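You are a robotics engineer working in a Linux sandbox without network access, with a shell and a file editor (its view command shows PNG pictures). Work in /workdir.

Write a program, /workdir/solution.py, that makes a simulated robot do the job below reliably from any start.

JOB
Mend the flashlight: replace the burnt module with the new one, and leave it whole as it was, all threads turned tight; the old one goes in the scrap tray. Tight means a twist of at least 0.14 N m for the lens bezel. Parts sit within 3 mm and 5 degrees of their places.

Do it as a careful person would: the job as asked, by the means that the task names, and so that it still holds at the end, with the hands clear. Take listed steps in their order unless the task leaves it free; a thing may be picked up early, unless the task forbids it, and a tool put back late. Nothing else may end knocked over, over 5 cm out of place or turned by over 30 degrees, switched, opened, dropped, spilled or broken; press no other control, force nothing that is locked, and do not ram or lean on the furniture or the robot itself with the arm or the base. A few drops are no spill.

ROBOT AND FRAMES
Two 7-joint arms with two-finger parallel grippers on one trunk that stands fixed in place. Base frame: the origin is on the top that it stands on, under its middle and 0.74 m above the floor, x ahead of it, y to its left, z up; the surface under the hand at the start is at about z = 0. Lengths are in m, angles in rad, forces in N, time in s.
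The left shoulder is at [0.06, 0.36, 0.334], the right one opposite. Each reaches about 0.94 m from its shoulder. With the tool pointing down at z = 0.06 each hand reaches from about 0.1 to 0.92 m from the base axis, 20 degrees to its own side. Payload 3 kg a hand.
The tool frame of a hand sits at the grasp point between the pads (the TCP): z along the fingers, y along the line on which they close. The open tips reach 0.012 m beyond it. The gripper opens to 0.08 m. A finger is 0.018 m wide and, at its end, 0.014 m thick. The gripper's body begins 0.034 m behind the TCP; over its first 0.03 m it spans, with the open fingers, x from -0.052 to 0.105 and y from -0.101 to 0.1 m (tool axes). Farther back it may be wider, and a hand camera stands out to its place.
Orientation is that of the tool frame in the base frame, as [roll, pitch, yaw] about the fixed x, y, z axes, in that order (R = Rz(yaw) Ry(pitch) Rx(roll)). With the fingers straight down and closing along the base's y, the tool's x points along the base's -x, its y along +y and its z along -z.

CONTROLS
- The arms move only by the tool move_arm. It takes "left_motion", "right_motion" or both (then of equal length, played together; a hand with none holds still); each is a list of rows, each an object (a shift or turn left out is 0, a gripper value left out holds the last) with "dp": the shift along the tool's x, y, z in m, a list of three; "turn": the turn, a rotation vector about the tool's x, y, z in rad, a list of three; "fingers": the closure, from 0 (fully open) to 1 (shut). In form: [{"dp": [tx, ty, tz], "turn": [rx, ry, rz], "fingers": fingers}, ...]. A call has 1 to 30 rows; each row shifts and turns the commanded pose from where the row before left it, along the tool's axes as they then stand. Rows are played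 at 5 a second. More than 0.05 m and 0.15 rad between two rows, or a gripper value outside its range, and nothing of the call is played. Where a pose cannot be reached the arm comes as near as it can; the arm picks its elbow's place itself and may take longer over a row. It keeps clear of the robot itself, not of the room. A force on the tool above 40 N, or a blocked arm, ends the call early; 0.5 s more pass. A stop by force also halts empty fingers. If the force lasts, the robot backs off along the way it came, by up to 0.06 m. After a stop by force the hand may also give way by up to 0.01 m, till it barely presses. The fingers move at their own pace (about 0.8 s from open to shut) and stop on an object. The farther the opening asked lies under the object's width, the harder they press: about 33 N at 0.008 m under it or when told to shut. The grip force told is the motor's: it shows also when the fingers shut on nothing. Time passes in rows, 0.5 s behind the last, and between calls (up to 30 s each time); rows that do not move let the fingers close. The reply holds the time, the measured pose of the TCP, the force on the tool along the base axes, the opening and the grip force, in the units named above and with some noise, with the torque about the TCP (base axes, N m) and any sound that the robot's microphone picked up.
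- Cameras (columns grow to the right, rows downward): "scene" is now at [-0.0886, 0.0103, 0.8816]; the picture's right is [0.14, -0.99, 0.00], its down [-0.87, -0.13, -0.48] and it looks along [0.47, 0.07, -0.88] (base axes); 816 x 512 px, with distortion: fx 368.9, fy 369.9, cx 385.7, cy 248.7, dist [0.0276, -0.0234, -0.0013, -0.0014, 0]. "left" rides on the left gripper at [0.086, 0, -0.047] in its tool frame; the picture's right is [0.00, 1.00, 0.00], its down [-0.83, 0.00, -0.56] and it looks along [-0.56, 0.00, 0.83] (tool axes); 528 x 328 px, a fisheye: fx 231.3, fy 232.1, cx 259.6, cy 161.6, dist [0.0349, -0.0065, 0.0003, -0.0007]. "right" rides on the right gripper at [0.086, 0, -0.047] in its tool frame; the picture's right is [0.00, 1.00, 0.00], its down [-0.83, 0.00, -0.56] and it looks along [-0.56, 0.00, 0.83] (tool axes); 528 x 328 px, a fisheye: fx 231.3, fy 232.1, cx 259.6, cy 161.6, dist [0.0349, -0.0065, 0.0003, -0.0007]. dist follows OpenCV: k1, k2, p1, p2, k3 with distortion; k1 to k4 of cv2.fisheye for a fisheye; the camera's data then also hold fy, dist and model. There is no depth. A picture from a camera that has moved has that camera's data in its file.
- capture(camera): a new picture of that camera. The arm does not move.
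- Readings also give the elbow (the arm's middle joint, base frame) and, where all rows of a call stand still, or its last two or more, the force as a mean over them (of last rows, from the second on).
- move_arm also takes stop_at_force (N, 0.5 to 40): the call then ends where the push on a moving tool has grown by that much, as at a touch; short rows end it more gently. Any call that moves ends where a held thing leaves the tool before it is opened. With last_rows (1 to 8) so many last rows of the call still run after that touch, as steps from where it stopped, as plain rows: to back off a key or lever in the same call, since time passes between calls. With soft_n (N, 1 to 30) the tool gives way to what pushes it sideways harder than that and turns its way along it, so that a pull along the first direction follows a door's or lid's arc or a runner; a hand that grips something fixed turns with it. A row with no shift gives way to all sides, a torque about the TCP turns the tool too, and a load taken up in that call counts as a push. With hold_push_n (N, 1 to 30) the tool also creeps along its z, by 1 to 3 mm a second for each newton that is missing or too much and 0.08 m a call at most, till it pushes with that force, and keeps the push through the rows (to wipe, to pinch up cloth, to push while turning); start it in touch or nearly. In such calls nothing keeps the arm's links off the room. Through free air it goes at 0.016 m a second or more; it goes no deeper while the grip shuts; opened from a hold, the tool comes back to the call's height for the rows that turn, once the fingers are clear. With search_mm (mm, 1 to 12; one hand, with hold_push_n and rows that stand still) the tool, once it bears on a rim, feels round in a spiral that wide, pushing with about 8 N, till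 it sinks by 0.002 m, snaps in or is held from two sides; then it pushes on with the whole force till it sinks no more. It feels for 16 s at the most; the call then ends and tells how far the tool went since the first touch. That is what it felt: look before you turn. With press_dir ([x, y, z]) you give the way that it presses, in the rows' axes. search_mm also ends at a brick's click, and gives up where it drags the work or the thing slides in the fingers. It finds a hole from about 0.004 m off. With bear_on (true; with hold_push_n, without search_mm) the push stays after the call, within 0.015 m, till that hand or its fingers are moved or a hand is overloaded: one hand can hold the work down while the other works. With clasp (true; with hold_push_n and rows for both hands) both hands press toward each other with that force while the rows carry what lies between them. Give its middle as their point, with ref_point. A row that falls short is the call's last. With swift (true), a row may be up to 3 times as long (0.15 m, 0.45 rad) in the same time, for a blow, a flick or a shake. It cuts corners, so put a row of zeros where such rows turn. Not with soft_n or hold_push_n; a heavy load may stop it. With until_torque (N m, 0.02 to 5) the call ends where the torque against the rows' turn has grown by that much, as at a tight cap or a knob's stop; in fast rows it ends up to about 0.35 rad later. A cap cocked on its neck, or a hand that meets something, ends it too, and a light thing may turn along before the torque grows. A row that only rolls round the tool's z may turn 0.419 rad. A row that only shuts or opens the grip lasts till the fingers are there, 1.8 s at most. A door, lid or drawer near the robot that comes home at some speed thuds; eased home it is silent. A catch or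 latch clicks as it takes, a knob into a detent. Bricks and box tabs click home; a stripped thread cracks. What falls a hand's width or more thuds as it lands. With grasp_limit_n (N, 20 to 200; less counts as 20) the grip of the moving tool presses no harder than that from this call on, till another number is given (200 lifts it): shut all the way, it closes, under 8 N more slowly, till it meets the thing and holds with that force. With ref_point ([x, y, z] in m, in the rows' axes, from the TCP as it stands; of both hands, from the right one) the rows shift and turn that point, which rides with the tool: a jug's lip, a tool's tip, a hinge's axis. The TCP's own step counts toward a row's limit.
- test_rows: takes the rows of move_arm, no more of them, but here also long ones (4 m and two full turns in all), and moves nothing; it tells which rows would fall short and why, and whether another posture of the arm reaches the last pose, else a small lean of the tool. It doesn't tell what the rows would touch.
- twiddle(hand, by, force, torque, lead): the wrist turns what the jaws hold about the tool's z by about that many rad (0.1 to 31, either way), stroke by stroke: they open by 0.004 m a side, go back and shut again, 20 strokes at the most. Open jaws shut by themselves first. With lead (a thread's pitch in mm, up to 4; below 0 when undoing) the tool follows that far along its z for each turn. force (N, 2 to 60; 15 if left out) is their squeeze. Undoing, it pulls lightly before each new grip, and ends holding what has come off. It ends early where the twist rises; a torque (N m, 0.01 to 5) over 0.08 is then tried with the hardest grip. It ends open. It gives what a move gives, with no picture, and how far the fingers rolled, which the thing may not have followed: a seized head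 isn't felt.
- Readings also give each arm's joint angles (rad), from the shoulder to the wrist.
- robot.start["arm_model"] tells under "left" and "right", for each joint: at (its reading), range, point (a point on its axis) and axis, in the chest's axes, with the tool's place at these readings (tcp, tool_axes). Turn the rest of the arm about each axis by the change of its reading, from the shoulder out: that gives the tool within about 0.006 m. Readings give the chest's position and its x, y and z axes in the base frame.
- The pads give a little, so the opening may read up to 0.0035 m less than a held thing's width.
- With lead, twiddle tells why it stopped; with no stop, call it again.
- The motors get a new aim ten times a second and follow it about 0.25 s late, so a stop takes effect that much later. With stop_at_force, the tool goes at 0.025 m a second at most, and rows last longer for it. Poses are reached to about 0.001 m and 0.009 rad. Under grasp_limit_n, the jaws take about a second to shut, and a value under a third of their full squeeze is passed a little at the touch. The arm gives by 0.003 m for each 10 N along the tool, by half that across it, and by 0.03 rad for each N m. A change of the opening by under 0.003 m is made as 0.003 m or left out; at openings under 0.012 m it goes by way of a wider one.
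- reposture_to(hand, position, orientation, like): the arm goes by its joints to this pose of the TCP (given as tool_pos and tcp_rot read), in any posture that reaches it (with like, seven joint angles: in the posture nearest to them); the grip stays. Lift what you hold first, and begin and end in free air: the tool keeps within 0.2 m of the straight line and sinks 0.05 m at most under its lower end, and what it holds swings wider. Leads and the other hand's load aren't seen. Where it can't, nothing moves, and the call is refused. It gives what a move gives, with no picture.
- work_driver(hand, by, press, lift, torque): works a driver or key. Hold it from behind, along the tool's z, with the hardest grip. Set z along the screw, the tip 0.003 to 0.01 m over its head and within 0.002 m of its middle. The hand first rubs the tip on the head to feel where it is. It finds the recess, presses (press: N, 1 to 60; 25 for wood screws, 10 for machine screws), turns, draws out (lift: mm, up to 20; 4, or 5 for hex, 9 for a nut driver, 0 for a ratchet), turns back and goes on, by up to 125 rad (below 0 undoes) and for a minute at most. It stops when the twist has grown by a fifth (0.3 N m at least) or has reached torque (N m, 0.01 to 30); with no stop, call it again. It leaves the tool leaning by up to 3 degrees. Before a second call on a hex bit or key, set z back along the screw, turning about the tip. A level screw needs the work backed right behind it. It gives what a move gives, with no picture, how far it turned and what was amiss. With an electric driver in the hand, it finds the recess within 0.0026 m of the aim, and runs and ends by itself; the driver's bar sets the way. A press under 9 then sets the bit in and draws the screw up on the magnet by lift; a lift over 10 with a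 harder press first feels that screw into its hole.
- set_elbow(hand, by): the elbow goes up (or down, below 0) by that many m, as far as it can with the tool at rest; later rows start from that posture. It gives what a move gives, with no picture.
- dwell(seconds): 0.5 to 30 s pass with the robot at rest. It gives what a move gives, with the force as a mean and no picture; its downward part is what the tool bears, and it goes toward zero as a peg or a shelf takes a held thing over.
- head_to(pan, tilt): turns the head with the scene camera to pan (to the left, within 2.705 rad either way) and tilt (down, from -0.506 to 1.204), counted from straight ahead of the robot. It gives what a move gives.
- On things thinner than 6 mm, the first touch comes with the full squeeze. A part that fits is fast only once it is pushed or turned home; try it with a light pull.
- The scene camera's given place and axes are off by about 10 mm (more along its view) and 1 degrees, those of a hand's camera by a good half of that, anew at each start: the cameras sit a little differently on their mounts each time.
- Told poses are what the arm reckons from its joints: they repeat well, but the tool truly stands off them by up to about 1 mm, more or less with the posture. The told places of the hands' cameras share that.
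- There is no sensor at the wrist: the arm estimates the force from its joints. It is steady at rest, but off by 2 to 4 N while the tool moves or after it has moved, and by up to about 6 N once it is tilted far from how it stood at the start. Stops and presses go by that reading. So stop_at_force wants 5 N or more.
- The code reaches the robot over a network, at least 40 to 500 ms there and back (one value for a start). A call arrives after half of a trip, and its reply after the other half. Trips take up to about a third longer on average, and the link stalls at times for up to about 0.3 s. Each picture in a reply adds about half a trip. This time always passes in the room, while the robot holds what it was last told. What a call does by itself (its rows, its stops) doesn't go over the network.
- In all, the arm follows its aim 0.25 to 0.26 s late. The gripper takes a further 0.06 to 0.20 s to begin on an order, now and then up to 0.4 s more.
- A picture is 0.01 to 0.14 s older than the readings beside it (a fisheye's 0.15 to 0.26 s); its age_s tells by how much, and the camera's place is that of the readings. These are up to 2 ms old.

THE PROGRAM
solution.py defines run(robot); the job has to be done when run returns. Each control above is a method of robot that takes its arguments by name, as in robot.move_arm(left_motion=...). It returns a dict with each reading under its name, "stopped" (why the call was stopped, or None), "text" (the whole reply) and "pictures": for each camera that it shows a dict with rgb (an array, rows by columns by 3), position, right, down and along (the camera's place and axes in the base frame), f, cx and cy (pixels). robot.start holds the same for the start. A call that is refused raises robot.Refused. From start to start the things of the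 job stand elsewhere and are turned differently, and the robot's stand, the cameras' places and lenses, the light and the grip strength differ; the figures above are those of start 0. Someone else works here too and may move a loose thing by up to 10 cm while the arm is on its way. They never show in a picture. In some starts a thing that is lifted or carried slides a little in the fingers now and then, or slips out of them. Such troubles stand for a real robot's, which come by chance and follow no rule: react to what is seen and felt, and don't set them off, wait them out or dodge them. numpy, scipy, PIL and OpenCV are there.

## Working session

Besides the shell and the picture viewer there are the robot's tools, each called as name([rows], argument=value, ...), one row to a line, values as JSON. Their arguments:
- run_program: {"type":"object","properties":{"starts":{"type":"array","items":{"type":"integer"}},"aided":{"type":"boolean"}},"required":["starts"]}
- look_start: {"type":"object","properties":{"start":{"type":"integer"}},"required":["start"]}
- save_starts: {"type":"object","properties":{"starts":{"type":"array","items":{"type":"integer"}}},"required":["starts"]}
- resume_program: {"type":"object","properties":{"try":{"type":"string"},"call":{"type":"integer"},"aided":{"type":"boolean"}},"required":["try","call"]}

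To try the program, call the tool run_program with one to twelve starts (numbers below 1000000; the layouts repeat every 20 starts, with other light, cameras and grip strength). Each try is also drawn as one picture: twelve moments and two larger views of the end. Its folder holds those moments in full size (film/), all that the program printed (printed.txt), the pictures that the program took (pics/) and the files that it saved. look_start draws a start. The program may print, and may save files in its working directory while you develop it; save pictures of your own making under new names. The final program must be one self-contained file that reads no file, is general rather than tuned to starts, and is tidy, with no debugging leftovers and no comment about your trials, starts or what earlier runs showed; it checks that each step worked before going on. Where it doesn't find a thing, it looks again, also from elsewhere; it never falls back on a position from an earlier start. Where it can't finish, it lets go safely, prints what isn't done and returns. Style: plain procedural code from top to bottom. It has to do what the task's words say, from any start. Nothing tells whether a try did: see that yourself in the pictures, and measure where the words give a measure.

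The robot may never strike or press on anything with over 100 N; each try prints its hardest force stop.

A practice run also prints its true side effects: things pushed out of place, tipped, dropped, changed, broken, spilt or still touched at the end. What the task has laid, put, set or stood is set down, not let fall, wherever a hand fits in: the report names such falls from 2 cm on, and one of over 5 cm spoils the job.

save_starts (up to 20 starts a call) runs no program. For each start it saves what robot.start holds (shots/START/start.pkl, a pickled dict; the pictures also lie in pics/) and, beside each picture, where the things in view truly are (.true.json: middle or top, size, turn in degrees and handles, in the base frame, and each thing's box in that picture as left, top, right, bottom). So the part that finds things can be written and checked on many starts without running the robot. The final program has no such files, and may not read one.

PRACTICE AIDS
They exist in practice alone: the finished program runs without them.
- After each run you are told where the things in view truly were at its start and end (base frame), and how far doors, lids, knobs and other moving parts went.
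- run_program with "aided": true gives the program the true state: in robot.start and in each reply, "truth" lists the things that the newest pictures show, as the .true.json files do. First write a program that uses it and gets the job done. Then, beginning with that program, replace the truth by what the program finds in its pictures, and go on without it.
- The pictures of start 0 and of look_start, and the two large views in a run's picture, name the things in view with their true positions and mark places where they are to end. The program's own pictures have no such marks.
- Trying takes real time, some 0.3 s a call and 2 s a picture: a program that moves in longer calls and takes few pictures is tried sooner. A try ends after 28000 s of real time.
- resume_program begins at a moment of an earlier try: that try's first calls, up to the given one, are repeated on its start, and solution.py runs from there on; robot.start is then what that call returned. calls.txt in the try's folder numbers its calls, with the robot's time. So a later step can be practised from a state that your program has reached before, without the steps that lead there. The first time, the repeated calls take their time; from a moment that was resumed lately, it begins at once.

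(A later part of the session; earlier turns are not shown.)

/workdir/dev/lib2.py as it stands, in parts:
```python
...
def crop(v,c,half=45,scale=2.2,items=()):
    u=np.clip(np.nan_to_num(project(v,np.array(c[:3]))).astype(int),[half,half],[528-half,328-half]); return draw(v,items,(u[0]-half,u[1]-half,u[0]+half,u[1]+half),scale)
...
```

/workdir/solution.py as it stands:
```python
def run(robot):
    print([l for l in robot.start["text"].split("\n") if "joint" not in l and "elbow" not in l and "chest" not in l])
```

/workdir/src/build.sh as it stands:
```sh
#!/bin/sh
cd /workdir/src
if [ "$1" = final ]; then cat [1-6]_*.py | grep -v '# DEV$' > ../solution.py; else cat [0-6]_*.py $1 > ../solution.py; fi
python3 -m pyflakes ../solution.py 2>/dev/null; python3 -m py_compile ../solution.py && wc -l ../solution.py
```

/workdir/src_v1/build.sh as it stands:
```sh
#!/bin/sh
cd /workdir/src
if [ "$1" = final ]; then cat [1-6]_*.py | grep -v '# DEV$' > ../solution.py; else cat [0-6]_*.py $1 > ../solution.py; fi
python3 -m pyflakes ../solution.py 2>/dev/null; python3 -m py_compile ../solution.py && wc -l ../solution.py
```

```bash
cd /workdir; sed -n 228,325p runs/033_start219/calls.txt | awk '{printf "%s:%s%s ", $1,$2,($4=="capture"?"C":"")} END{print ""}'; ls runs/033_start219/pics | grep png | tr '\n' ' ' | cut -c1-1800
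```

```text
228:475.0 229:476.1 230:477.2 231:478.4 232:478.8C 233:480.7 234:481.8 235:484.7 236:487.3 237:487.7C 238:489.0 239:490.4 240:493.3 241:494.4 242:495.5 243:497.2 244:499.1 245:501.2 246:503.7 247:506.8 248:507.2C 249:509.9 250:510.3C 251:511.6 252:512.9 253:515.4 254:517.9 255:524.2 256:528.3 257:530.8 258:531.2C 259:533.7 260:539.0 261:541.5 262:541.9C 263:544.5 264:547.8 265:549.1 266:549.5C 267:551.9 268:555.0 269:557.5 270:557.9C 271:559.4 272:560.7 273:563.6 274:564.7 275:566.7 276:569.0 277:570.9 278:573.4 279:578.1 280:578.5C 281:581.4 282:581.8C 283:583.1 284:590.0 285:593.1 286:595.4 287:595.8C 288:598.6 289:603.1 290:605.6 291:606.0C 292:608.5 293:614.4 294:616.7 295:617.1C 296:621.7 297:624.0 298:627.1 299:629.6 300:630.0C 301:631.3 302:632.6 303:635.5 304:636.7 305:637.9 306:639.9 307:641.9 308:644.4 309:648.3 310:650.8 311:652.9 312:656.5 313:657.9 314:660.0 315:661.1 316:663.6 317:670.9 318:673.0 319:675.5 320:675.9C 321:678.6 322:682.5 323:684.8 324:685.2C 325:687.7 
000_left.png 000_right.png 000_scene.png 006_scene.png 010_right.png 012_right.png 016_right.png 021_right.png 026_right.png 035_left.png 038_left.png 041_left.png 047_left.png 052_left.png 059_left.png 064_left.png 069_left.png 118_left.png 122_left.png 127_left.png 146_left.png 167_left.png 169_left.png 178_right.png 183_right.png 187_right.png 193_right.png 204_right.png 216_right.png 225_right.png 230_right.png 248_right.png 253_right.png 271_right.png 277_right.png 288_right.png 290_right.png 299_left.png 303_left.png 308_left.png 312_left.png 323_left.png 325_left.png 330_left.png 335_left.png 339_left.png 344_left.png 366_left.png 370_left.png 374_left.png 383_right.png 396_right.png 398_right.png 406_left.png 410_left.png 415_left.png 421_left.png 435_left.png 437_left.png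 442_left.png 446_left.png 451_left.png 459_right.png 481_left.png 485_left.png 490_left.png 495_left.png 516_left.png 520_left.png 524_left.png 529_left.png 547_left.png 585_left.png 589_left.png 594_left.png 
```

resume_program(try="033_start219", call=379)

```text
start 219: the program ran to its end; ended at 834 s after 0 calls; force stops 0; side effects: lamp bezel is still touched; picture: runs/037_start219/film.png
truly, at the start (base frame, m): new module middle [0.248, -0.083, 0.013], turned -121.0 degrees; reflector middle [0.325, -0.03, 0.144], turned -90.0 degrees; lens bezel middle [0.325, -0.03, 0.142], turned -90.0 degrees; burnt module middle [0.325, -0.03, 0.131], turned -90.0 degrees; scrap tray top [0.35, 0.119, 0.006], turned -78.0 degrees; carton of reflectors middle [0.59, -0.435, 0.075], turned -94.0 degrees; flashlight leaflet middle [0.558, -0.015, 0.135], turned -98.0 degrees; flashlight middle [0.325, -0.03, 0.071], turned -90.0 degrees; brass thumb nut middle [0.44, 0.34, 0.009], turned -90.0 degrees; brass thumb nut middle [0.44, 0.415, 0.009], turned -90.0 degrees
truly, at the end (base frame, m): reflector middle [0.326, -0.029, 0.144], turned -159.0 degrees; lens bezel middle [0.332, -0.191, 0.082], turned -89.0 degrees; burnt module middle [0.348, 0.12, 0.017], turned -60.0 degrees; scrap tray top [0.35, 0.119, 0.006], turned -78.0 degrees; flashlight middle [0.325, -0.03, 0.071], turned -90.0 degrees; flashlight leaflet middle [0.558, -0.015, 0.135], turned -98.0 degrees; scrap tray middle [0.35, 0.119, 0.016], turned -78.0 degrees; carton of reflectors middle [0.59, -0.435, 0.075], turned -94.0 degrees; red work lamp middle [0.365, -0.67, 0.028], turned -90.0 degrees; yellow work lamp middle [0.365, -0.775, 0.028], turned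 -90.0 degrees
['t: 833.5', 'left_tool_pos: [0.3334, -0.1912, 0.0897]', 'left_tcp_rot: [-3.141, 0.44, -0.175]', 'left_force: [0.4, -0.2, -0.2]', 'left_moment: [0.12, 0.1, 0.07]', 'left_gripper_width: 0.0549', 'left_finger_force: 35.0', 'right_tool_pos: [0.4015, -0.5796, 0.4002]', 'right_tcp_rot: [-3.138, 0.002, -2.923]', 'right_force: [-1.2, 0.4, -1.0]', 'right_moment: [-0.09, 0.01, 0.06]', 'right_gripper_width: 0.0796', 'right_finger_force: 0.2', 'head pan, tilt: [0.003, 1.115]']
```

resume_program(try="033_start219", call=378)

```text
start 219: the program ran to its end; ended at 829 s after 0 calls; force stops 0; side effects: lamp bezel is still touched; picture: runs/038_start219/film.png
truly, at the start (base frame, m): new module middle [0.248, -0.083, 0.013], turned -121.0 degrees; reflector middle [0.325, -0.03, 0.144], turned -90.0 degrees; lens bezel middle [0.325, -0.03, 0.142], turned -90.0 degrees; burnt module middle [0.325, -0.03, 0.131], turned -90.0 degrees; scrap tray top [0.35, 0.119, 0.006], turned -78.0 degrees; carton of reflectors middle [0.59, -0.435, 0.075], turned -94.0 degrees; flashlight leaflet middle [0.558, -0.015, 0.135], turned -98.0 degrees; flashlight middle [0.325, -0.03, 0.071], turned -90.0 degrees; brass thumb nut middle [0.44, 0.34, 0.009], turned -90.0 degrees; brass thumb nut middle [0.44, 0.415, 0.009], turned -90.0 degrees
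truly, at the end (base frame, m): reflector middle [0.326, -0.029, 0.144], turned -159.0 degrees; lens bezel middle [0.305, -0.187, 0.024], turned -89.0 degrees; burnt module middle [0.348, 0.12, 0.017], turned -60.0 degrees; scrap tray top [0.35, 0.119, 0.006], turned -78.0 degrees; flashlight middle [0.325, -0.03, 0.071], turned -90.0 degrees; flashlight leaflet middle [0.558, -0.015, 0.135], turned -98.0 degrees; scrap tray middle [0.35, 0.119, 0.016], turned -78.0 degrees; carton of reflectors middle [0.59, -0.435, 0.075], turned -94.0 degrees; red work lamp middle [0.365, -0.67, 0.028], turned -90.0 degrees; yellow work lamp middle [0.365, -0.775, 0.028], turned -90.0 degrees
['t: 828.9', 'left_tool_pos: [0.3066, -0.1866, 0.0313]', 'left_tcp_rot: [-3.141, 0.44, -0.177]', 'left_force: [0.9, -1.8, 0.1]', 'left_mean force: [0.67, -1.97, 0.08]', 'left_moment: [0.36, 0.23, 0.02]', 'left_gripper_width: 0.0549', 'left_finger_force: 34.8', 'right_tool_pos: [0.4016, -0.5796, 0.4002]', 'right_tcp_rot: [-3.138, 0.002, -2.924]', 'right_force: [-1.3, 0.4, -1.0]', 'right_mean force: [-1.24, 0.42, -0.98]', 'right_moment: [-0.1, 0.0, 0.05]', 'right_gripper_width: 0.0796', 'right_finger_force: 0.2', 'head pan, tilt: [0.003, 1.115]']
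```

```bash
cd /workdir/src; sed -i 's/    """The places that have changed most since the first look, in patches of this part.s size; those tried in vain come last."""/    """The patches of this part'"'"'s size that have changed most since the first look; those tried in vain come last."""/' 5_look.py; ./build.sh final; cd ..; grep -n -i -E 'DEV|truth|pickle|open\(|np\.save' solution.py; awk 'length>128{print FILENAME": "FNR": "length}' solution.py; awk '{ if (length>m) m=length } END {print m}' solution.py; cp solution.py dev/final_c.py
```

```text
1084 ../solution.py
127
```

run_program(starts=[300,301,302,303,304,305,306,307,308,309])

```text
start 300: the program ran to its end; ended at 661 s after 315 calls; force stops 0; side effects: none; picture: runs/039_start300/film.png
truly, at the start (base frame, m): new module middle [0.45, 0.044, 0.013], turned 136.0 degrees; reflector middle [0.325, -0.03, 0.144], turned -90.0 degrees; lens bezel middle [0.325, -0.03, 0.142], turned -90.0 degrees; burnt module middle [0.325, -0.03, 0.131], turned -90.0 degrees; scrap tray top [0.358, 0.127, 0.006], turned -78.0 degrees; carton of reflectors middle [0.59, -0.435, 0.075], turned -94.0 degrees; flashlight leaflet middle [0.619, -0.011, 0.135], turned -85.0 degrees; scrap tray middle [0.358, 0.127, 0.016], turned -78.0 degrees; brass thumb nut middle [0.44, 0.34, 0.009], turned -90.0 degrees; short led strip middle [0.31, 0.312, 0.027], turned 180.0 degrees; flashlight middle [0.325, -0.03, 0.071], turned -90.0 degrees; short led strip middle [0.31, 0.343, 0.027], turned 180.0 degrees; short led strip middle [0.31, 0.374, 0.027], turned 180.0 degrees; brass thumb nut middle [0.44, 0.415, 0.009], turned -90.0 degrees; short led strip middle [0.31, 0.405, 0.027], turned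 180.0 degrees; short led strip middle [0.31, 0.436, 0.027], turned 180.0 degrees
truly, at the end (base frame, m): new module middle [0.325, -0.03, 0.131], turned 57.0 degrees; reflector middle [0.325, -0.03, 0.144], turned -110.0 degrees; lens bezel middle [0.325, -0.03, 0.142], turned -43.0 degrees; burnt module middle [0.358, 0.127, 0.017], turned -100.0 degrees; scrap tray top [0.358, 0.127, 0.006], turned -78.0 degrees; red work lamp middle [0.365, -0.67, 0.028], turned -90.0 degrees; carton of reflectors middle [0.59, -0.435, 0.075], turned -94.0 degrees; pressure bar middle [0.365, 0.492, 0.009], turned 0.0 degrees; jig leaflet middle [0.634, 0.69, 0.135], turned -90.0 degrees; short led strip middle [0.31, 0.436, 0.027], turned 180.0 degrees; yellow work lamp middle [0.365, -0.775, 0.028], turned -90.0 degrees; short led strip middle [0.31, 0.405, 0.027], turned 180.0 degrees; brass thumb nut middle [0.44, 0.415, 0.009], turned -90.0 degrees; short led strip middle [0.31, 0.374, 0.027], turned 180.0 degrees
The flashlight is mended and the burnt module is in the scrap tray.

start 301: the program ran to its end; ended at 474 s after 279 calls; force stops 0; side effects: none; picture: runs/039_start301/film.png
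truly, at the start (base frame, m): new module middle [0.27, -0.115, 0.013], turned -87.0 degrees; reflector middle [0.325, -0.03, 0.144], turned -90.0 degrees; lens bezel middle [0.325, -0.03, 0.142], turned -90.0 degrees; burnt module middle [0.325, -0.03, 0.131], turned -90.0 degrees; scrap tray top [0.285, 0.129, 0.006], turned -74.0 degrees; brass thumb nut middle [0.44, 0.34, 0.009], turned -90.0 degrees; flashlight leaflet middle [0.544, -0.002, 0.135], turned -88.0 degrees; carton of reflectors middle [0.59, -0.435, 0.075], turned -94.0 degrees; short led strip middle [0.309, 0.312, 0.027], turned 180.0 degrees; brass thumb nut middle [0.44, 0.415, 0.009], turned -90.0 degrees; short led strip middle [0.309, 0.343, 0.027], turned 180.0 degrees; short led strip middle [0.309, 0.374, 0.027], turned 180.0 degrees; short led strip middle [0.309, 0.405, 0.027], turned 180.0 degrees; scrap tray middle [0.285, 0.129, 0.016], turned -74.0 degrees; short led strip middle [0.309, 0.436, 0.027], turned 180.0 degrees; flashlight middle [0.325, -0.03, 0.071], turned -90.0 degrees
truly, at the end (base frame, m): new module middle [0.325, -0.03, 0.131], turned -112.0 degrees; reflector middle [0.325, -0.029, 0.144], turned 58.0 degrees; lens bezel middle [0.325, -0.03, 0.142], turned -123.0 degrees; burnt module middle [0.286, 0.128, 0.017], turned -98.0 degrees; scrap tray top [0.285, 0.129, 0.006], turned -74.0 degrees; red work lamp middle [0.365, -0.67, 0.028], turned -90.0 degrees; pressure bar middle [0.365, 0.492, 0.009], turned 0.0 degrees; carton of reflectors middle [0.59, -0.435, 0.075], turned -94.0 degrees; jig leaflet middle [0.634, 0.69, 0.135], turned -90.0 degrees; short led strip middle [0.309, 0.436, 0.027], turned 180.0 degrees; yellow work lamp middle [0.365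, -0.775, 0.028], turned -90.0 degrees; short led strip middle [0.309, 0.405, 0.027], turned 180.0 degrees; brass thumb nut middle [0.44, 0.415, 0.009], turned -90.0 degrees; short led strip middle [0.309, 0.374, 0.027], turned 180.0 degrees
The flashlight is mended and the burnt module is in the scrap tray.

start 302: the program ran to its end; ended at 527 s after 287 calls; force stops 0; side effects: none; picture: runs/039_start302/film.png
truly, at the start (base frame, m): new module middle [0.235, 0.075, 0.013], turned 137.0 degrees; reflector middle [0.325, 0.07, 0.144], turned -90.0 degrees; lens bezel middle [0.325, 0.07, 0.142], turned -90.0 degrees; burnt module middle [0.325, 0.07, 0.131], turned -90.0 degrees; scrap tray top [0.403, -0.079, 0.006], turned -113.0 degrees; carton of reflectors middle [0.59, -0.335, 0.075], turned -94.0 degrees; brass thumb nut middle [0.44, 0.44, 0.009], turned -90.0 degrees; flashlight leaflet middle [0.624, 0.053, 0.135], turned -87.0 degrees; short led strip middle [0.31, 0.412, 0.027], turned 180.0 degrees; short led strip middle [0.31, 0.443, 0.027], turned 180.0 degrees; flashlight middle [0.325, 0.07, 0.071], turned -90.0 degrees; scrap tray middle [0.403, -0.079, 0.016], turned -113.0 degrees; short led strip middle [0.31, 0.474, 0.027], turned 180.0 degrees; brass thumb nut middle [0.44, 0.515, 0.009], turned -90.0 degrees; short led strip middle [0.31, 0.505, 0.027], turned 180.0 degrees; short led strip middle [0.31, 0.536, 0.027], turned 180.0 degrees
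truly, at the end (base frame, m): reflector middle [0.326, 0.07, 0.144], turned -99.0 degrees; lens bezel middle [0.325, 0.07, 0.142], turned -115.0 degrees; burnt module middle [0.403, -0.078, 0.017], turned -91.0 degrees; scrap tray top [0.403, -0.079, 0.006], turned -113.0 degrees; red work lamp middle [0.365, -0.57, 0.028], turned -90.0 degrees; short led strip middle [0.31, 0.536, 0.027], turned 180.0 degrees; yellow work lamp middle [0.365, -0.675, 0.028], turned -90.0 degrees; short led strip middle [0.31, 0.505, 0.027], turned 180.0 degrees; pressure bar middle [0.365, 0.592, 0.009], turned 0.0 degrees; short led strip middle [0.31, 0.474, 0.027], turned 180.0 degrees; brass thumb nut middle [0.44, 0.515, 0.009], turned -90.0 degrees; short led strip middle [0.31, 0.443, 0.027], turned 180.0 degrees; brass thumb nut middle [0.44, 0.44, 0.009], turned -90.0 degrees; short led strip middle [0.31, 0.412, 0.027], turned 180.0 degrees; jig leaflet middle [0.634, 0.79, 0.135], turned -90.0 degrees
The flashlight is mended and the burnt module is in the scrap tray.

start 303: the program ran to its end; ended at 482 s after 271 calls; force stops 0; side effects: none; picture: runs/039_start303/film.png
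truly, at the start (base frame, m): new module middle [0.384, -0.104, 0.013], turned -23.0 degrees; reflector middle [0.325, -0.03, 0.144], turned -90.0 degrees; lens bezel middle [0.325, -0.03, 0.142], turned -90.0 degrees; burnt module middle [0.325, -0.03, 0.131], turned -90.0 degrees; scrap tray top [0.337, 0.153, 0.006], turned -80.0 degrees; flashlight leaflet middle [0.553, -0.003, 0.135], turned -81.0 degrees; carton of reflectors middle [0.59, -0.435, 0.075], turned -94.0 degrees; brass thumb nut middle [0.44, 0.34, 0.009], turned -90.0 degrees; scrap tray middle [0.337, 0.153, 0.016], turned -80.0 degrees; short led strip middle [0.309, 0.312, 0.027], turned 180.0 degrees; brass thumb nut middle [0.44, 0.415, 0.009], turned -90.0 degrees; short led strip middle [0.309, 0.343, 0.027], turned 180.0 degrees; flashlight middle [0.325, -0.03, 0.071], turned -90.0 degrees; short led strip middle [0.309, 0.374, 0.027], turned 180.0 degrees; short led strip middle [0.309, 0.405, 0.027], turned 180.0 degrees; short led strip middle [0.309, 0.436, 0.027], turned 180.0 degrees
truly, at the end (base frame, m): new module middle [0.325, -0.03, 0.131], turned 92.0 degrees; reflector middle [0.325, -0.03, 0.144], turned -91.0 degrees; lens bezel middle [0.325, -0.03, 0.142], turned -123.0 degrees; burnt module middle [0.336, 0.154, 0.017], turned -109.0 degrees; scrap tray top [0.337, 0.153, 0.006], turned -80.0 degrees; red work lamp middle [0.365, -0.67, 0.028], turned -90.0 degrees; pressure bar middle [0.365, 0.492, 0.009], turned 0.0 degrees; jig leaflet middle [0.634, 0.69, 0.135], turned -90.0 degrees; carton of reflectors middle [0.59, -0.435, 0.075], turned -94.0 degrees; short led strip middle [0.309, 0.436, 0.027], turned 180.0 degrees; short led strip middle [0.309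, 0.405, 0.027], turned 180.0 degrees; yellow work lamp middle [0.365, -0.775, 0.028], turned -90.0 degrees; brass thumb nut middle [0.44, 0.415, 0.009], turned -90.0 degrees; short led strip middle [0.309, 0.374, 0.027], turned 180.0 degrees
The flashlight is mended and the burnt module is in the scrap tray.

start 304: the program ran to its end; ended at 496 s after 301 calls; force stops 0; side effects: none; picture: runs/039_start304/film.png
truly, at the start (base frame, m): new module middle [0.235, -0.133, 0.013], turned 133.0 degrees; reflector middle [0.325, -0.13, 0.144], turned -90.0 degrees; lens bezel middle [0.325, -0.13, 0.142], turned -90.0 degrees; scrap tray top [0.392, 0.034, 0.006], turned -102.0 degrees; carton of reflectors middle [0.59, -0.535, 0.075], turned -94.0 degrees; flashlight leaflet middle [0.597, -0.146, 0.135], turned -97.0 degrees; flashlight middle [0.325, -0.13, 0.071], turned -90.0 degrees; red work lamp middle [0.365, -0.77, 0.028], turned -90.0 degrees
truly, at the end (base frame, m): new module middle [0.325, -0.13, 0.131], turned 12.0 degrees; reflector middle [0.325, -0.13, 0.144], turned -94.0 degrees; lens bezel middle [0.325, -0.13, 0.142], turned -124.0 degrees; burnt module middle [0.392, 0.035, 0.017], turned -53.0 degrees; scrap tray top [0.392, 0.034, 0.006], turned -102.0 degrees; carton of reflectors middle [0.59, -0.535, 0.075], turned -94.0 degrees; jig leaflet middle [0.634, 0.59, 0.135], turned -90.0 degrees; red work lamp middle [0.365, -0.77, 0.028], turned -90.0 degrees; pressure bar middle [0.365, 0.392, 0.009], turned 0.0 degrees
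The flashlight is mended and the burnt module is in the scrap tray.

start 305: the program ran to its end; ended at 526 s after 308 calls; force stops 0; side effects: none; picture: runs/039_start305/film.png
truly, at the start (base frame, m): new module middle [0.435, -0.025, 0.013], turned -78.0 degrees; reflector middle [0.325, -0.03, 0.144], turned -90.0 degrees; lens bezel middle [0.325, -0.03, 0.142], turned -90.0 degrees; burnt module middle [0.325, -0.03, 0.131], turned -90.0 degrees; scrap tray top [0.294, 0.091, 0.006], turned -73.0 degrees; carton of reflectors middle [0.59, -0.435, 0.075], turned -94.0 degrees; flashlight leaflet middle [0.616, -0.043, 0.135], turned -96.0 degrees; flashlight middle [0.325, -0.03, 0.071], turned -90.0 degrees; brass thumb nut middle [0.44, 0.34, 0.009], turned -90.0 degrees; scrap tray middle [0.294, 0.091, 0.016], turned -73.0 degrees; short led strip middle [0.309, 0.312, 0.027], turned 180.0 degrees
truly, at the end (base frame, m): new module middle [0.325, -0.03, 0.131], turned 3.0 degrees; reflector middle [0.324, -0.03, 0.144], turned -69.0 degrees; lens bezel middle [0.325, -0.03, 0.142], turned -94.0 degrees; burnt module middle [0.295, 0.091, 0.017], turned -100.0 degrees; scrap tray top [0.294, 0.091, 0.006], turned -73.0 degrees; red work lamp middle [0.365, -0.67, 0.028], turned -90.0 degrees; pressure bar middle [0.365, 0.492, 0.009], turned 0.0 degrees; carton of reflectors middle [0.59, -0.435, 0.075], turned -94.0 degrees; jig leaflet middle [0.634, 0.69, 0.135], turned -90.0 degrees; short led strip middle [0.309, 0.436, 0.027], turned 180.0 degrees; short led strip middle [0.309, 0.405, 0.027], turned 180.0 degrees; yellow work lamp middle [0.365, -0.775, 0.028], turned -90.0 degrees; brass thumb nut middle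 [0.44, 0.415, 0.009], turned -90.0 degrees; short led strip middle [0.309, 0.374, 0.027], turned 180.0 degrees
The flashlight is mended and the burnt module is in the scrap tray.

start 306: the program ran to its end; ended at 482 s after 275 calls; force stops 0; side effects: none; picture: runs/039_start306/film.png
truly, at the start (base frame, m): new module middle [0.272, -0.005, 0.013], turned 54.0 degrees; reflector middle [0.325, 0.07, 0.144], turned -90.0 degrees; lens bezel middle [0.325, 0.07, 0.142], turned -90.0 degrees; scrap tray top [0.427, 0.153, 0.006], turned -93.0 degrees; flashlight leaflet middle [0.612, 0.044, 0.135], turned -92.0 degrees; brass thumb nut middle [0.44, 0.44, 0.009], turned -90.0 degrees; brass thumb nut middle [0.44, 0.515, 0.009], turned -90.0 degrees; carton of reflectors middle [0.59, -0.335, 0.075], turned -94.0 degrees; short led strip middle [0.31, 0.412, 0.027], turned 180.0 degrees; short led strip middle [0.31, 0.443, 0.027], turned 180.0 degrees; short led strip middle [0.31, 0.474, 0.027], turned 180.0 degrees; short led strip middle [0.31, 0.505, 0.027], turned 180.0 degrees; short led strip middle [0.31, 0.536, 0.027], turned 180.0 degrees; pressure bar middle [0.365, 0.592, 0.009], turned 0.0 degrees; scrap tray middle [0.427, 0.153, 0.016], turned -93.0 degrees
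truly, at the end (base frame, m): new module middle [0.325, 0.07, 0.131], turned -151.0 degrees; reflector middle [0.325, 0.07, 0.144], turned -92.0 degrees; lens bezel middle [0.325, 0.07, 0.142], turned -131.0 degrees; burnt module middle [0.428, 0.153, 0.017], turned -129.0 degrees; scrap tray top [0.427, 0.153, 0.006], turned -93.0 degrees; red work lamp middle [0.365, -0.57, 0.028], turned -90.0 degrees; yellow work lamp middle [0.365, -0.675, 0.028], turned -90.0 degrees; short led strip middle [0.31, 0.536, 0.027], turned 180.0 degrees; short led strip middle [0.31, 0.505, 0.027], turned 180.0 degrees; pressure bar middle [0.365, 0.592, 0.009], turned 0.0 degrees; brass thumb nut middle [0.44, 0.515, 0.009], turned -90.0 degrees; short led strip middle [0.31, 0.474, 0.027], turned 180.0 degrees; short led strip middle [0.31, 0.443, 0.027], turned 180.0 degrees; brass thumb nut middle [0.44, 0.44, 0.009], turned -90.0 degrees; short led strip middle [0.31, 0.412, 0.027], turned 180.0 degrees; jig leaflet middle [0.634, 0.79, 0.135], turned -90.0 degrees
The flashlight is mended and the burnt module is in the scrap tray.

start 307: the program ran to its end; ended at 494 s after 275 calls; force stops 0; side effects: none; picture: runs/039_start307/film.png
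truly, at the start (base frame, m): new module middle [0.315, -0.191, 0.013], turned 102.0 degrees; reflector middle [0.325, -0.03, 0.144], turned -90.0 degrees; lens bezel middle [0.325, -0.03, 0.142], turned -90.0 degrees; burnt module middle [0.325, -0.03, 0.131], turned -90.0 degrees; scrap tray top [0.357, 0.093, 0.006], turned -105.0 degrees; flashlight leaflet middle [0.584, -0.001, 0.135], turned -97.0 degrees; carton of reflectors middle [0.59, -0.435, 0.075], turned -94.0 degrees; flashlight middle [0.325, -0.03, 0.071], turned -90.0 degrees; brass thumb nut middle [0.44, 0.34, 0.009], turned -90.0 degrees; scrap tray middle [0.357, 0.093, 0.016], turned -105.0 degrees; brass thumb nut middle [0.44, 0.415, 0.009], turned -90.0 degrees
truly, at the end (base frame, m): new module middle [0.325, -0.03, 0.131], turned -140.0 degrees; reflector middle [0.324, -0.03, 0.144], turned -102.0 degrees; lens bezel middle [0.325, -0.03, 0.142], turned -124.0 degrees; burnt module middle [0.358, 0.093, 0.017], turned -59.0 degrees; scrap tray top [0.357, 0.093, 0.006], turned -105.0 degrees; red work lamp middle [0.365, -0.67, 0.028], turned -90.0 degrees; pressure bar middle [0.365, 0.492, 0.009], turned 0.0 degrees; carton of reflectors middle [0.59, -0.435, 0.075], turned -94.0 degrees; jig leaflet middle [0.634, 0.69, 0.135], turned -90.0 degrees; short led strip middle [0.31, 0.436, 0.027], turned 180.0 degrees; yellow work lamp middle [0.365, -0.775, 0.028], turned -90.0 degrees; short led strip middle [0.31, 0.405, 0.027], turned 180.0 degrees; brass thumb nut middle [0.44, 0.415, 0.009], turned -90.0 degrees; short led strip middle [0.31, 0.374, 0.027], turned 180.0 degrees
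The flashlight is mended and the burnt module is in the scrap tray.

start 308: the program ran to its end; ended at 460 s after 267 calls; force stops 0; side effects: none; picture: runs/039_start308/film.png
truly, at the start (base frame, m): new module middle [0.326, -0.158, 0.013], turned 73.0 degrees; reflector middle [0.325, -0.03, 0.144], turned -90.0 degrees; lens bezel middle [0.325, -0.03, 0.142], turned -90.0 degrees; burnt module middle [0.325, -0.03, 0.131], turned -90.0 degrees; scrap tray top [0.321, 0.148, 0.006], turned -89.0 degrees; carton of reflectors middle [0.59, -0.435, 0.075], turned -94.0 degrees; flashlight leaflet middle [0.565, -0.046, 0.135], turned -91.0 degrees; flashlight middle [0.325, -0.03, 0.071], turned -90.0 degrees; brass thumb nut middle [0.44, 0.34, 0.009], turned -90.0 degrees
truly, at the end (base frame, m): new module middle [0.325, -0.03, 0.131], turned 22.0 degrees; reflector middle [0.325, -0.03, 0.144], turned -91.0 degrees; lens bezel middle [0.325, -0.03, 0.142], turned -123.0 degrees; burnt module middle [0.322, 0.148, 0.017], turned -50.0 degrees; scrap tray top [0.321, 0.148, 0.006], turned -89.0 degrees; red work lamp middle [0.365, -0.67, 0.028], turned -90.0 degrees; pressure bar middle [0.365, 0.492, 0.009], turned 0.0 degrees; carton of reflectors middle [0.59, -0.435, 0.075], turned -94.0 degrees; jig leaflet middle [0.634, 0.69, 0.135], turned -90.0 degrees; short led strip middle [0.309, 0.436, 0.027], turned 180.0 degrees; short led strip middle [0.309, 0.405, 0.027], turned 180.0 degrees; yellow work lamp middle [0.365, -0.775, 0.028], turned -90.0 degrees; brass thumb nut middle [0.44, 0.415, 0.009], turned -90.0 degrees; short led strip middle [0.309, 0.374, 0.027], turned 180.0 degrees; short led strip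 middle [0.309, 0.343, 0.027], turned 180.0 degrees
The flashlight is mended and the burnt module is in the scrap tray.

start 309: the program ran to its end; ended at 444 s after 275 calls; force stops 0; side effects: none; picture: runs/039_start309/film.png
truly, at the start (base frame, m): new module middle [0.282, -0.056, 0.013], turned 17.0 degrees; reflector middle [0.325, 0.02, 0.144], turned -90.0 degrees; lens bezel middle [0.325, 0.02, 0.142], turned -90.0 degrees; burnt module middle [0.325, 0.02, 0.131], turned -90.0 degrees; scrap tray top [0.374, 0.172, 0.006], turned -96.0 degrees; flashlight leaflet middle [0.576, 0.006, 0.135], turned -93.0 degrees; carton of reflectors middle [0.59, -0.385, 0.075], turned -94.0 degrees; short led strip middle [0.309, 0.362, 0.027], turned 180.0 degrees; flashlight middle [0.325, 0.02, 0.071], turned -90.0 degrees; brass thumb nut middle [0.44, 0.39, 0.009], turned -90.0 degrees; short led strip middle [0.309, 0.393, 0.027], turned 180.0 degrees; scrap tray middle [0.374, 0.172, 0.016], turned -96.0 degrees; short led strip middle [0.309, 0.424, 0.027], turned 180.0 degrees; short led strip middle [0.309, 0.455, 0.027], turned 180.0 degrees; brass thumb nut middle [0.44, 0.465, 0.009], turned -90.0 degrees; short led strip middle [0.309, 0.486, 0.027], turned 180.0 degrees
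truly, at the end (base frame, m): new module middle [0.325, 0.02, 0.131], turned 16.0 degrees; reflector middle [0.325, 0.02, 0.144], turned -91.0 degrees; lens bezel middle [0.325, 0.02, 0.142], turned -122.0 degrees; burnt module middle [0.372, 0.172, 0.017], turned -68.0 degrees; scrap tray top [0.374, 0.172, 0.006], turned -96.0 degrees; red work lamp middle [0.365, -0.62, 0.028], turned -90.0 degrees; pressure bar middle [0.365, 0.542, 0.009], turned 0.0 degrees; short led strip middle [0.309, 0.486, 0.027], turned 180.0 degrees; yellow work lamp middle [0.365, -0.725, 0.028], turned -90.0 degrees; short led strip middle [0.309, 0.455, 0.027], turned 180.0 degrees; brass thumb nut middle [0.44, 0.465, 0.009], turned -90.0 degrees; short led strip middle [0.309, 0.424, 0.027], turned 180.0 degrees; jig leaflet middle [0.634, 0.74, 0.135], turned -90.0 degrees; carton of reflectors middle [0.59, -0.385, 0.075], turned -94.0 degrees; short led strip middle [0.309, 0.393, 0.027], turned 180.0 degrees; brass thumb nut middle [0.44, 0.39, 0.009], turned -90.0 degrees
The flashlight is mended and the burnt module is in the scrap tray.
```

```bash
cd /workdir; cmp solution.py dev/final_c.py && cmp solution.py runs/039_start309/solution.py && echo "solution.py is the tested file"; for s in 300 301 302 303 304 305 306 307 308 309; do echo "$s: $(ls runs/039_start$s/pics | grep -c png) pics; $(cat runs/039_start$s/printed.txt | tr '\n' '|')"; done; ls runs/039_start302/pics | grep png | tr '\n' ' '; echo; ls runs/039_start300/pics | grep png | tr '\n' ' '
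```

```text
solution.py is the tested file
300: 39 pics; The flashlight is mended and the burnt module is in the scrap tray.|
301: 33 pics; The flashlight is mended and the burnt module is in the scrap tray.|
302: 33 pics; The flashlight is mended and the burnt module is in the scrap tray.|
303: 33 pics; The flashlight is mended and the burnt module is in the scrap tray.|
304: 33 pics; The flashlight is mended and the burnt module is in the scrap tray.|
305: 39 pics; The flashlight is mended and the burnt module is in the scrap tray.|
306: 33 pics; The flashlight is mended and the burnt module is in the scrap tray.|
307: 33 pics; The flashlight is mended and the burnt module is in the scrap tray.|
308: 33 pics; The flashlight is mended and the burnt module is in the scrap tray.|
309: 33 pics; The flashlight is mended and the burnt module is in the scrap tray.|
000_left.png 000_right.png 000_scene.png 006_scene.png 010_left.png 012_left.png 016_left.png 021_left.png 026_left.png 035_right.png 038_right.png 041_right.png 046_right.png 051_right.png 054_right.png 059_right.png 064_right.png 111_right.png 116_right.png 120_right.png 147_right.png 179_right.png 191_right.png 198_right.png 203_right.png 223_right.png 228_right.png 248_right.png 253_right.png 272_right.png 316_right.png 320_right.png 324_right.png 
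000_left.png 000_right.png 000_scene.png 009_scene.png 013_right.png 015_right.png 019_right.png 024_right.png 029_right.png 039_left.png 042_left.png 045_left.png 051_left.png 056_left.png 063_left.png 068_left.png 073_left.png 120_left.png 125_left.png 129_left.png 147_left.png 166_left.png 181_left.png 190_left.png 195_left.png 213_left.png 218_left.png 238_left.png 243_left.png 247_left.png 249_left.png 257_right.png 262_right.png 266_right.png 272_right.png 290_right.png 347_left.png 351_left.png 355_left.png 
```

View /workdir/runs/039_start302/film.png

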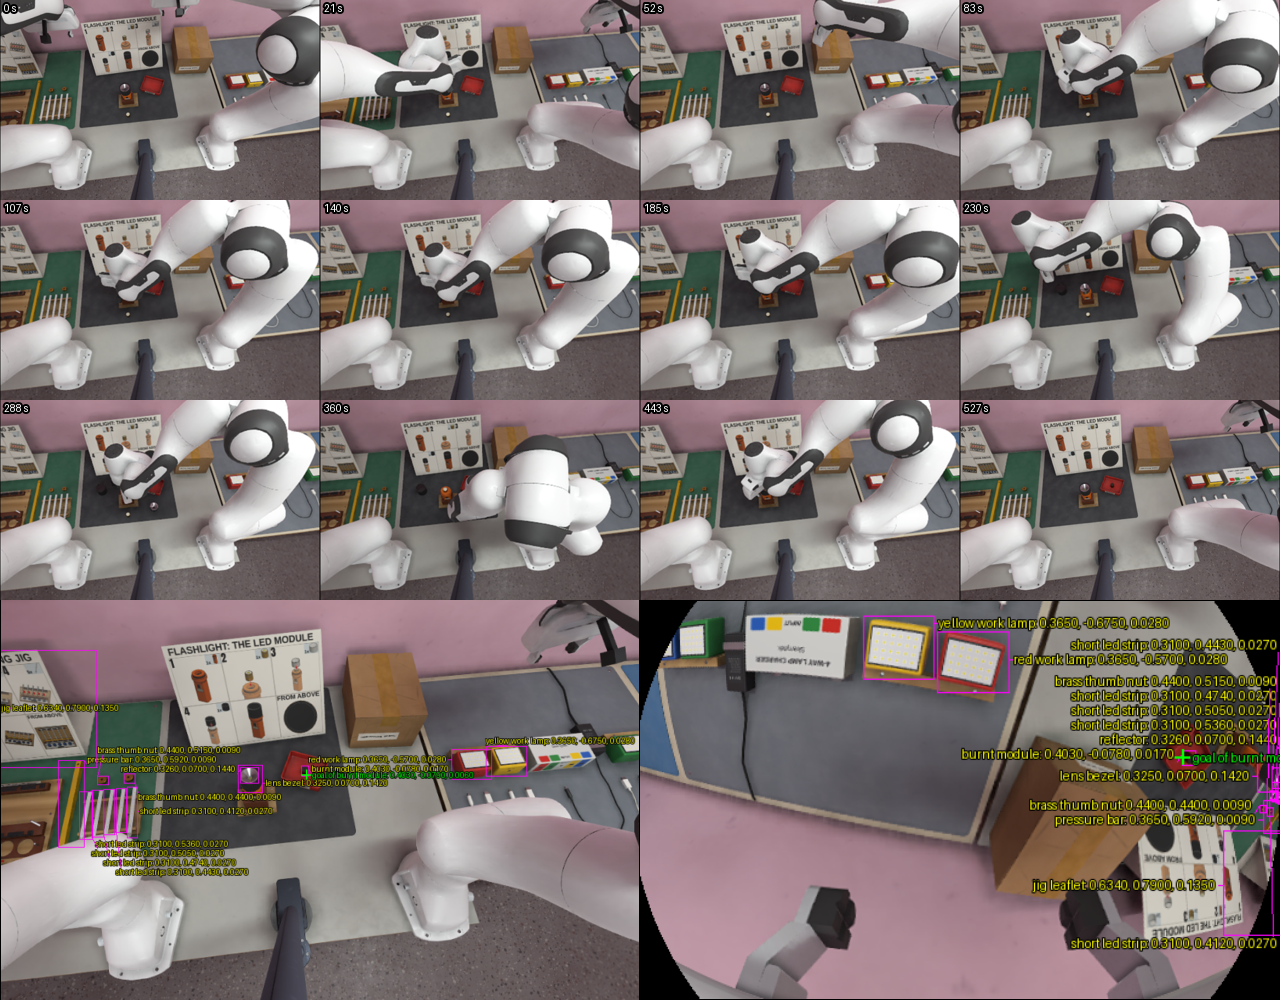

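View /workdir/runs/039_start300/film.png

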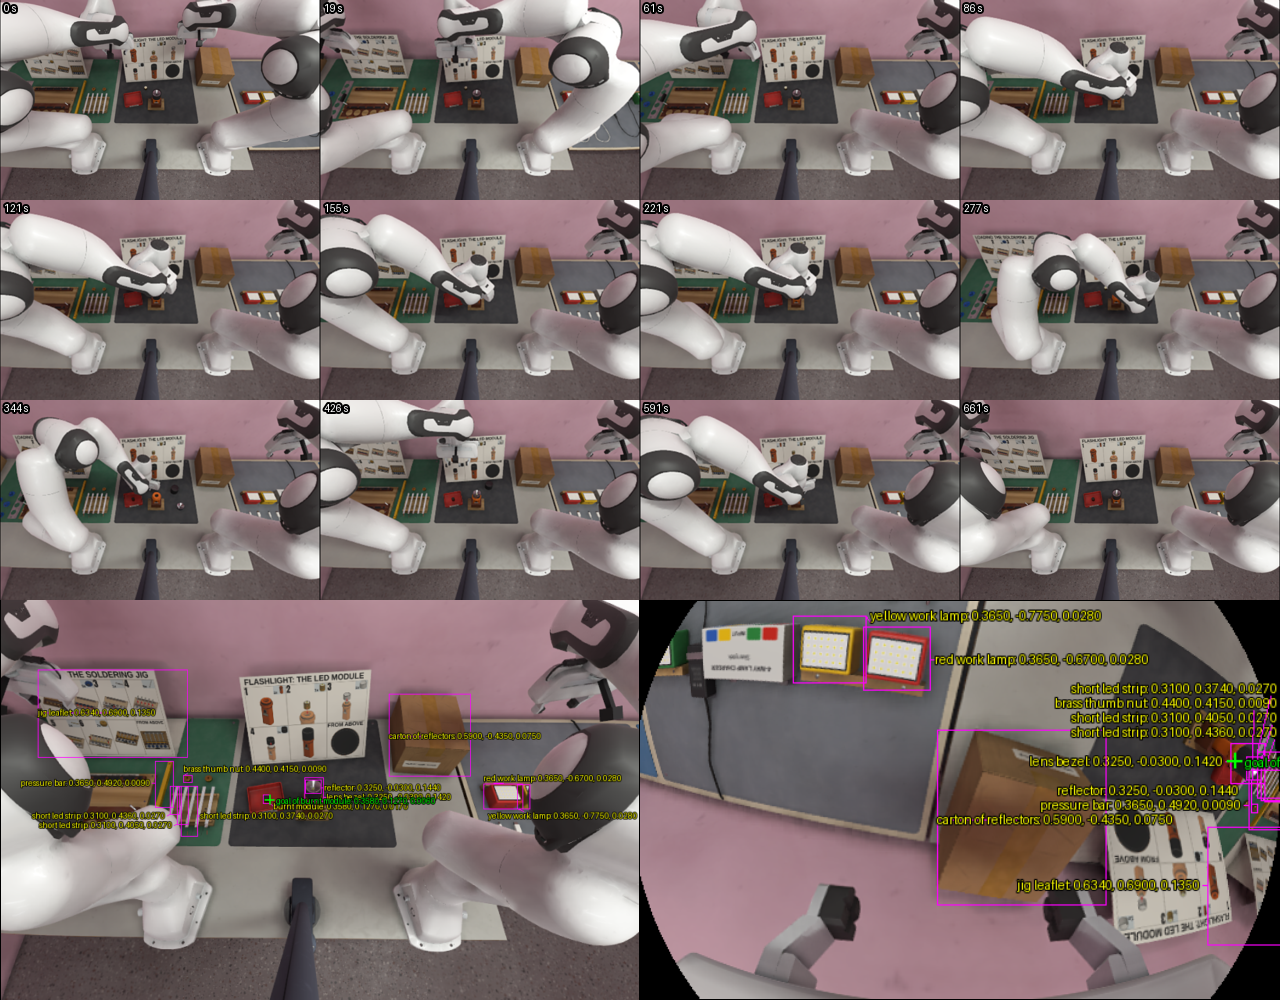

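```bash
cd /workdir; ls runs/039_start305/pics | grep png | tr '\n' ' '; python3 - <<'E'
from PIL import Image, ImageDraw
import glob, os
def sheet(items, out, cols, box=None, size=(396,246)):
    rows=(len(items)+cols-1)//cols
    S=Image.new("RGB",(cols*size[0],rows*size[1]))
    for i,p in enumerate(items):
        im=Image.open(p).convert("RGB")
        if box: im=im.crop(box)
        im=im.resize(size, Image.LANCZOS)
        ImageDraw.Draw(im).text((4,4),p.split('/')[1][-3:]+" "+os.path.basename(p)[:-4],fill=(255,255,0))
        S.paste(im,((i%cols)*size[0],(i//cols)*size[1]))
    S.save(out)
P=lambda s: sorted(glob.glob(f"runs/039_start{s}/pics/*.png"))
sheet([f"runs/039_start302/pics/{n}_right.png" for n in ("203","223","228","253","320","059")],"my/chk302.png",3,box=(150,40,378,268),size=(400,400))
sheet(P(300)[20:36],"my/chk300.png",4,size=(352,219))
sheet(P(305)[20:36],"my/chk305.png",4,size=(352,219))
E
```

```text
000_left.png 000_right.png 000_scene.png 006_scene.png 010_right.png 012_right.png 016_right.png 021_right.png 026_right.png 035_left.png 038_left.png 041_left.png 046_left.png 051_left.png 058_left.png 063_left.png 068_left.png 107_left.png 111_left.png 116_left.png 134_left.png 153_left.png 166_left.png 175_left.png 180_left.png 192_left.png 194_left.png 203_right.png 207_right.png 212_right.png 219_right.png 239_right.png 244_right.png 261_right.png 267_right.png 285_right.png 336_left.png 341_left.png 345_left.png 
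```

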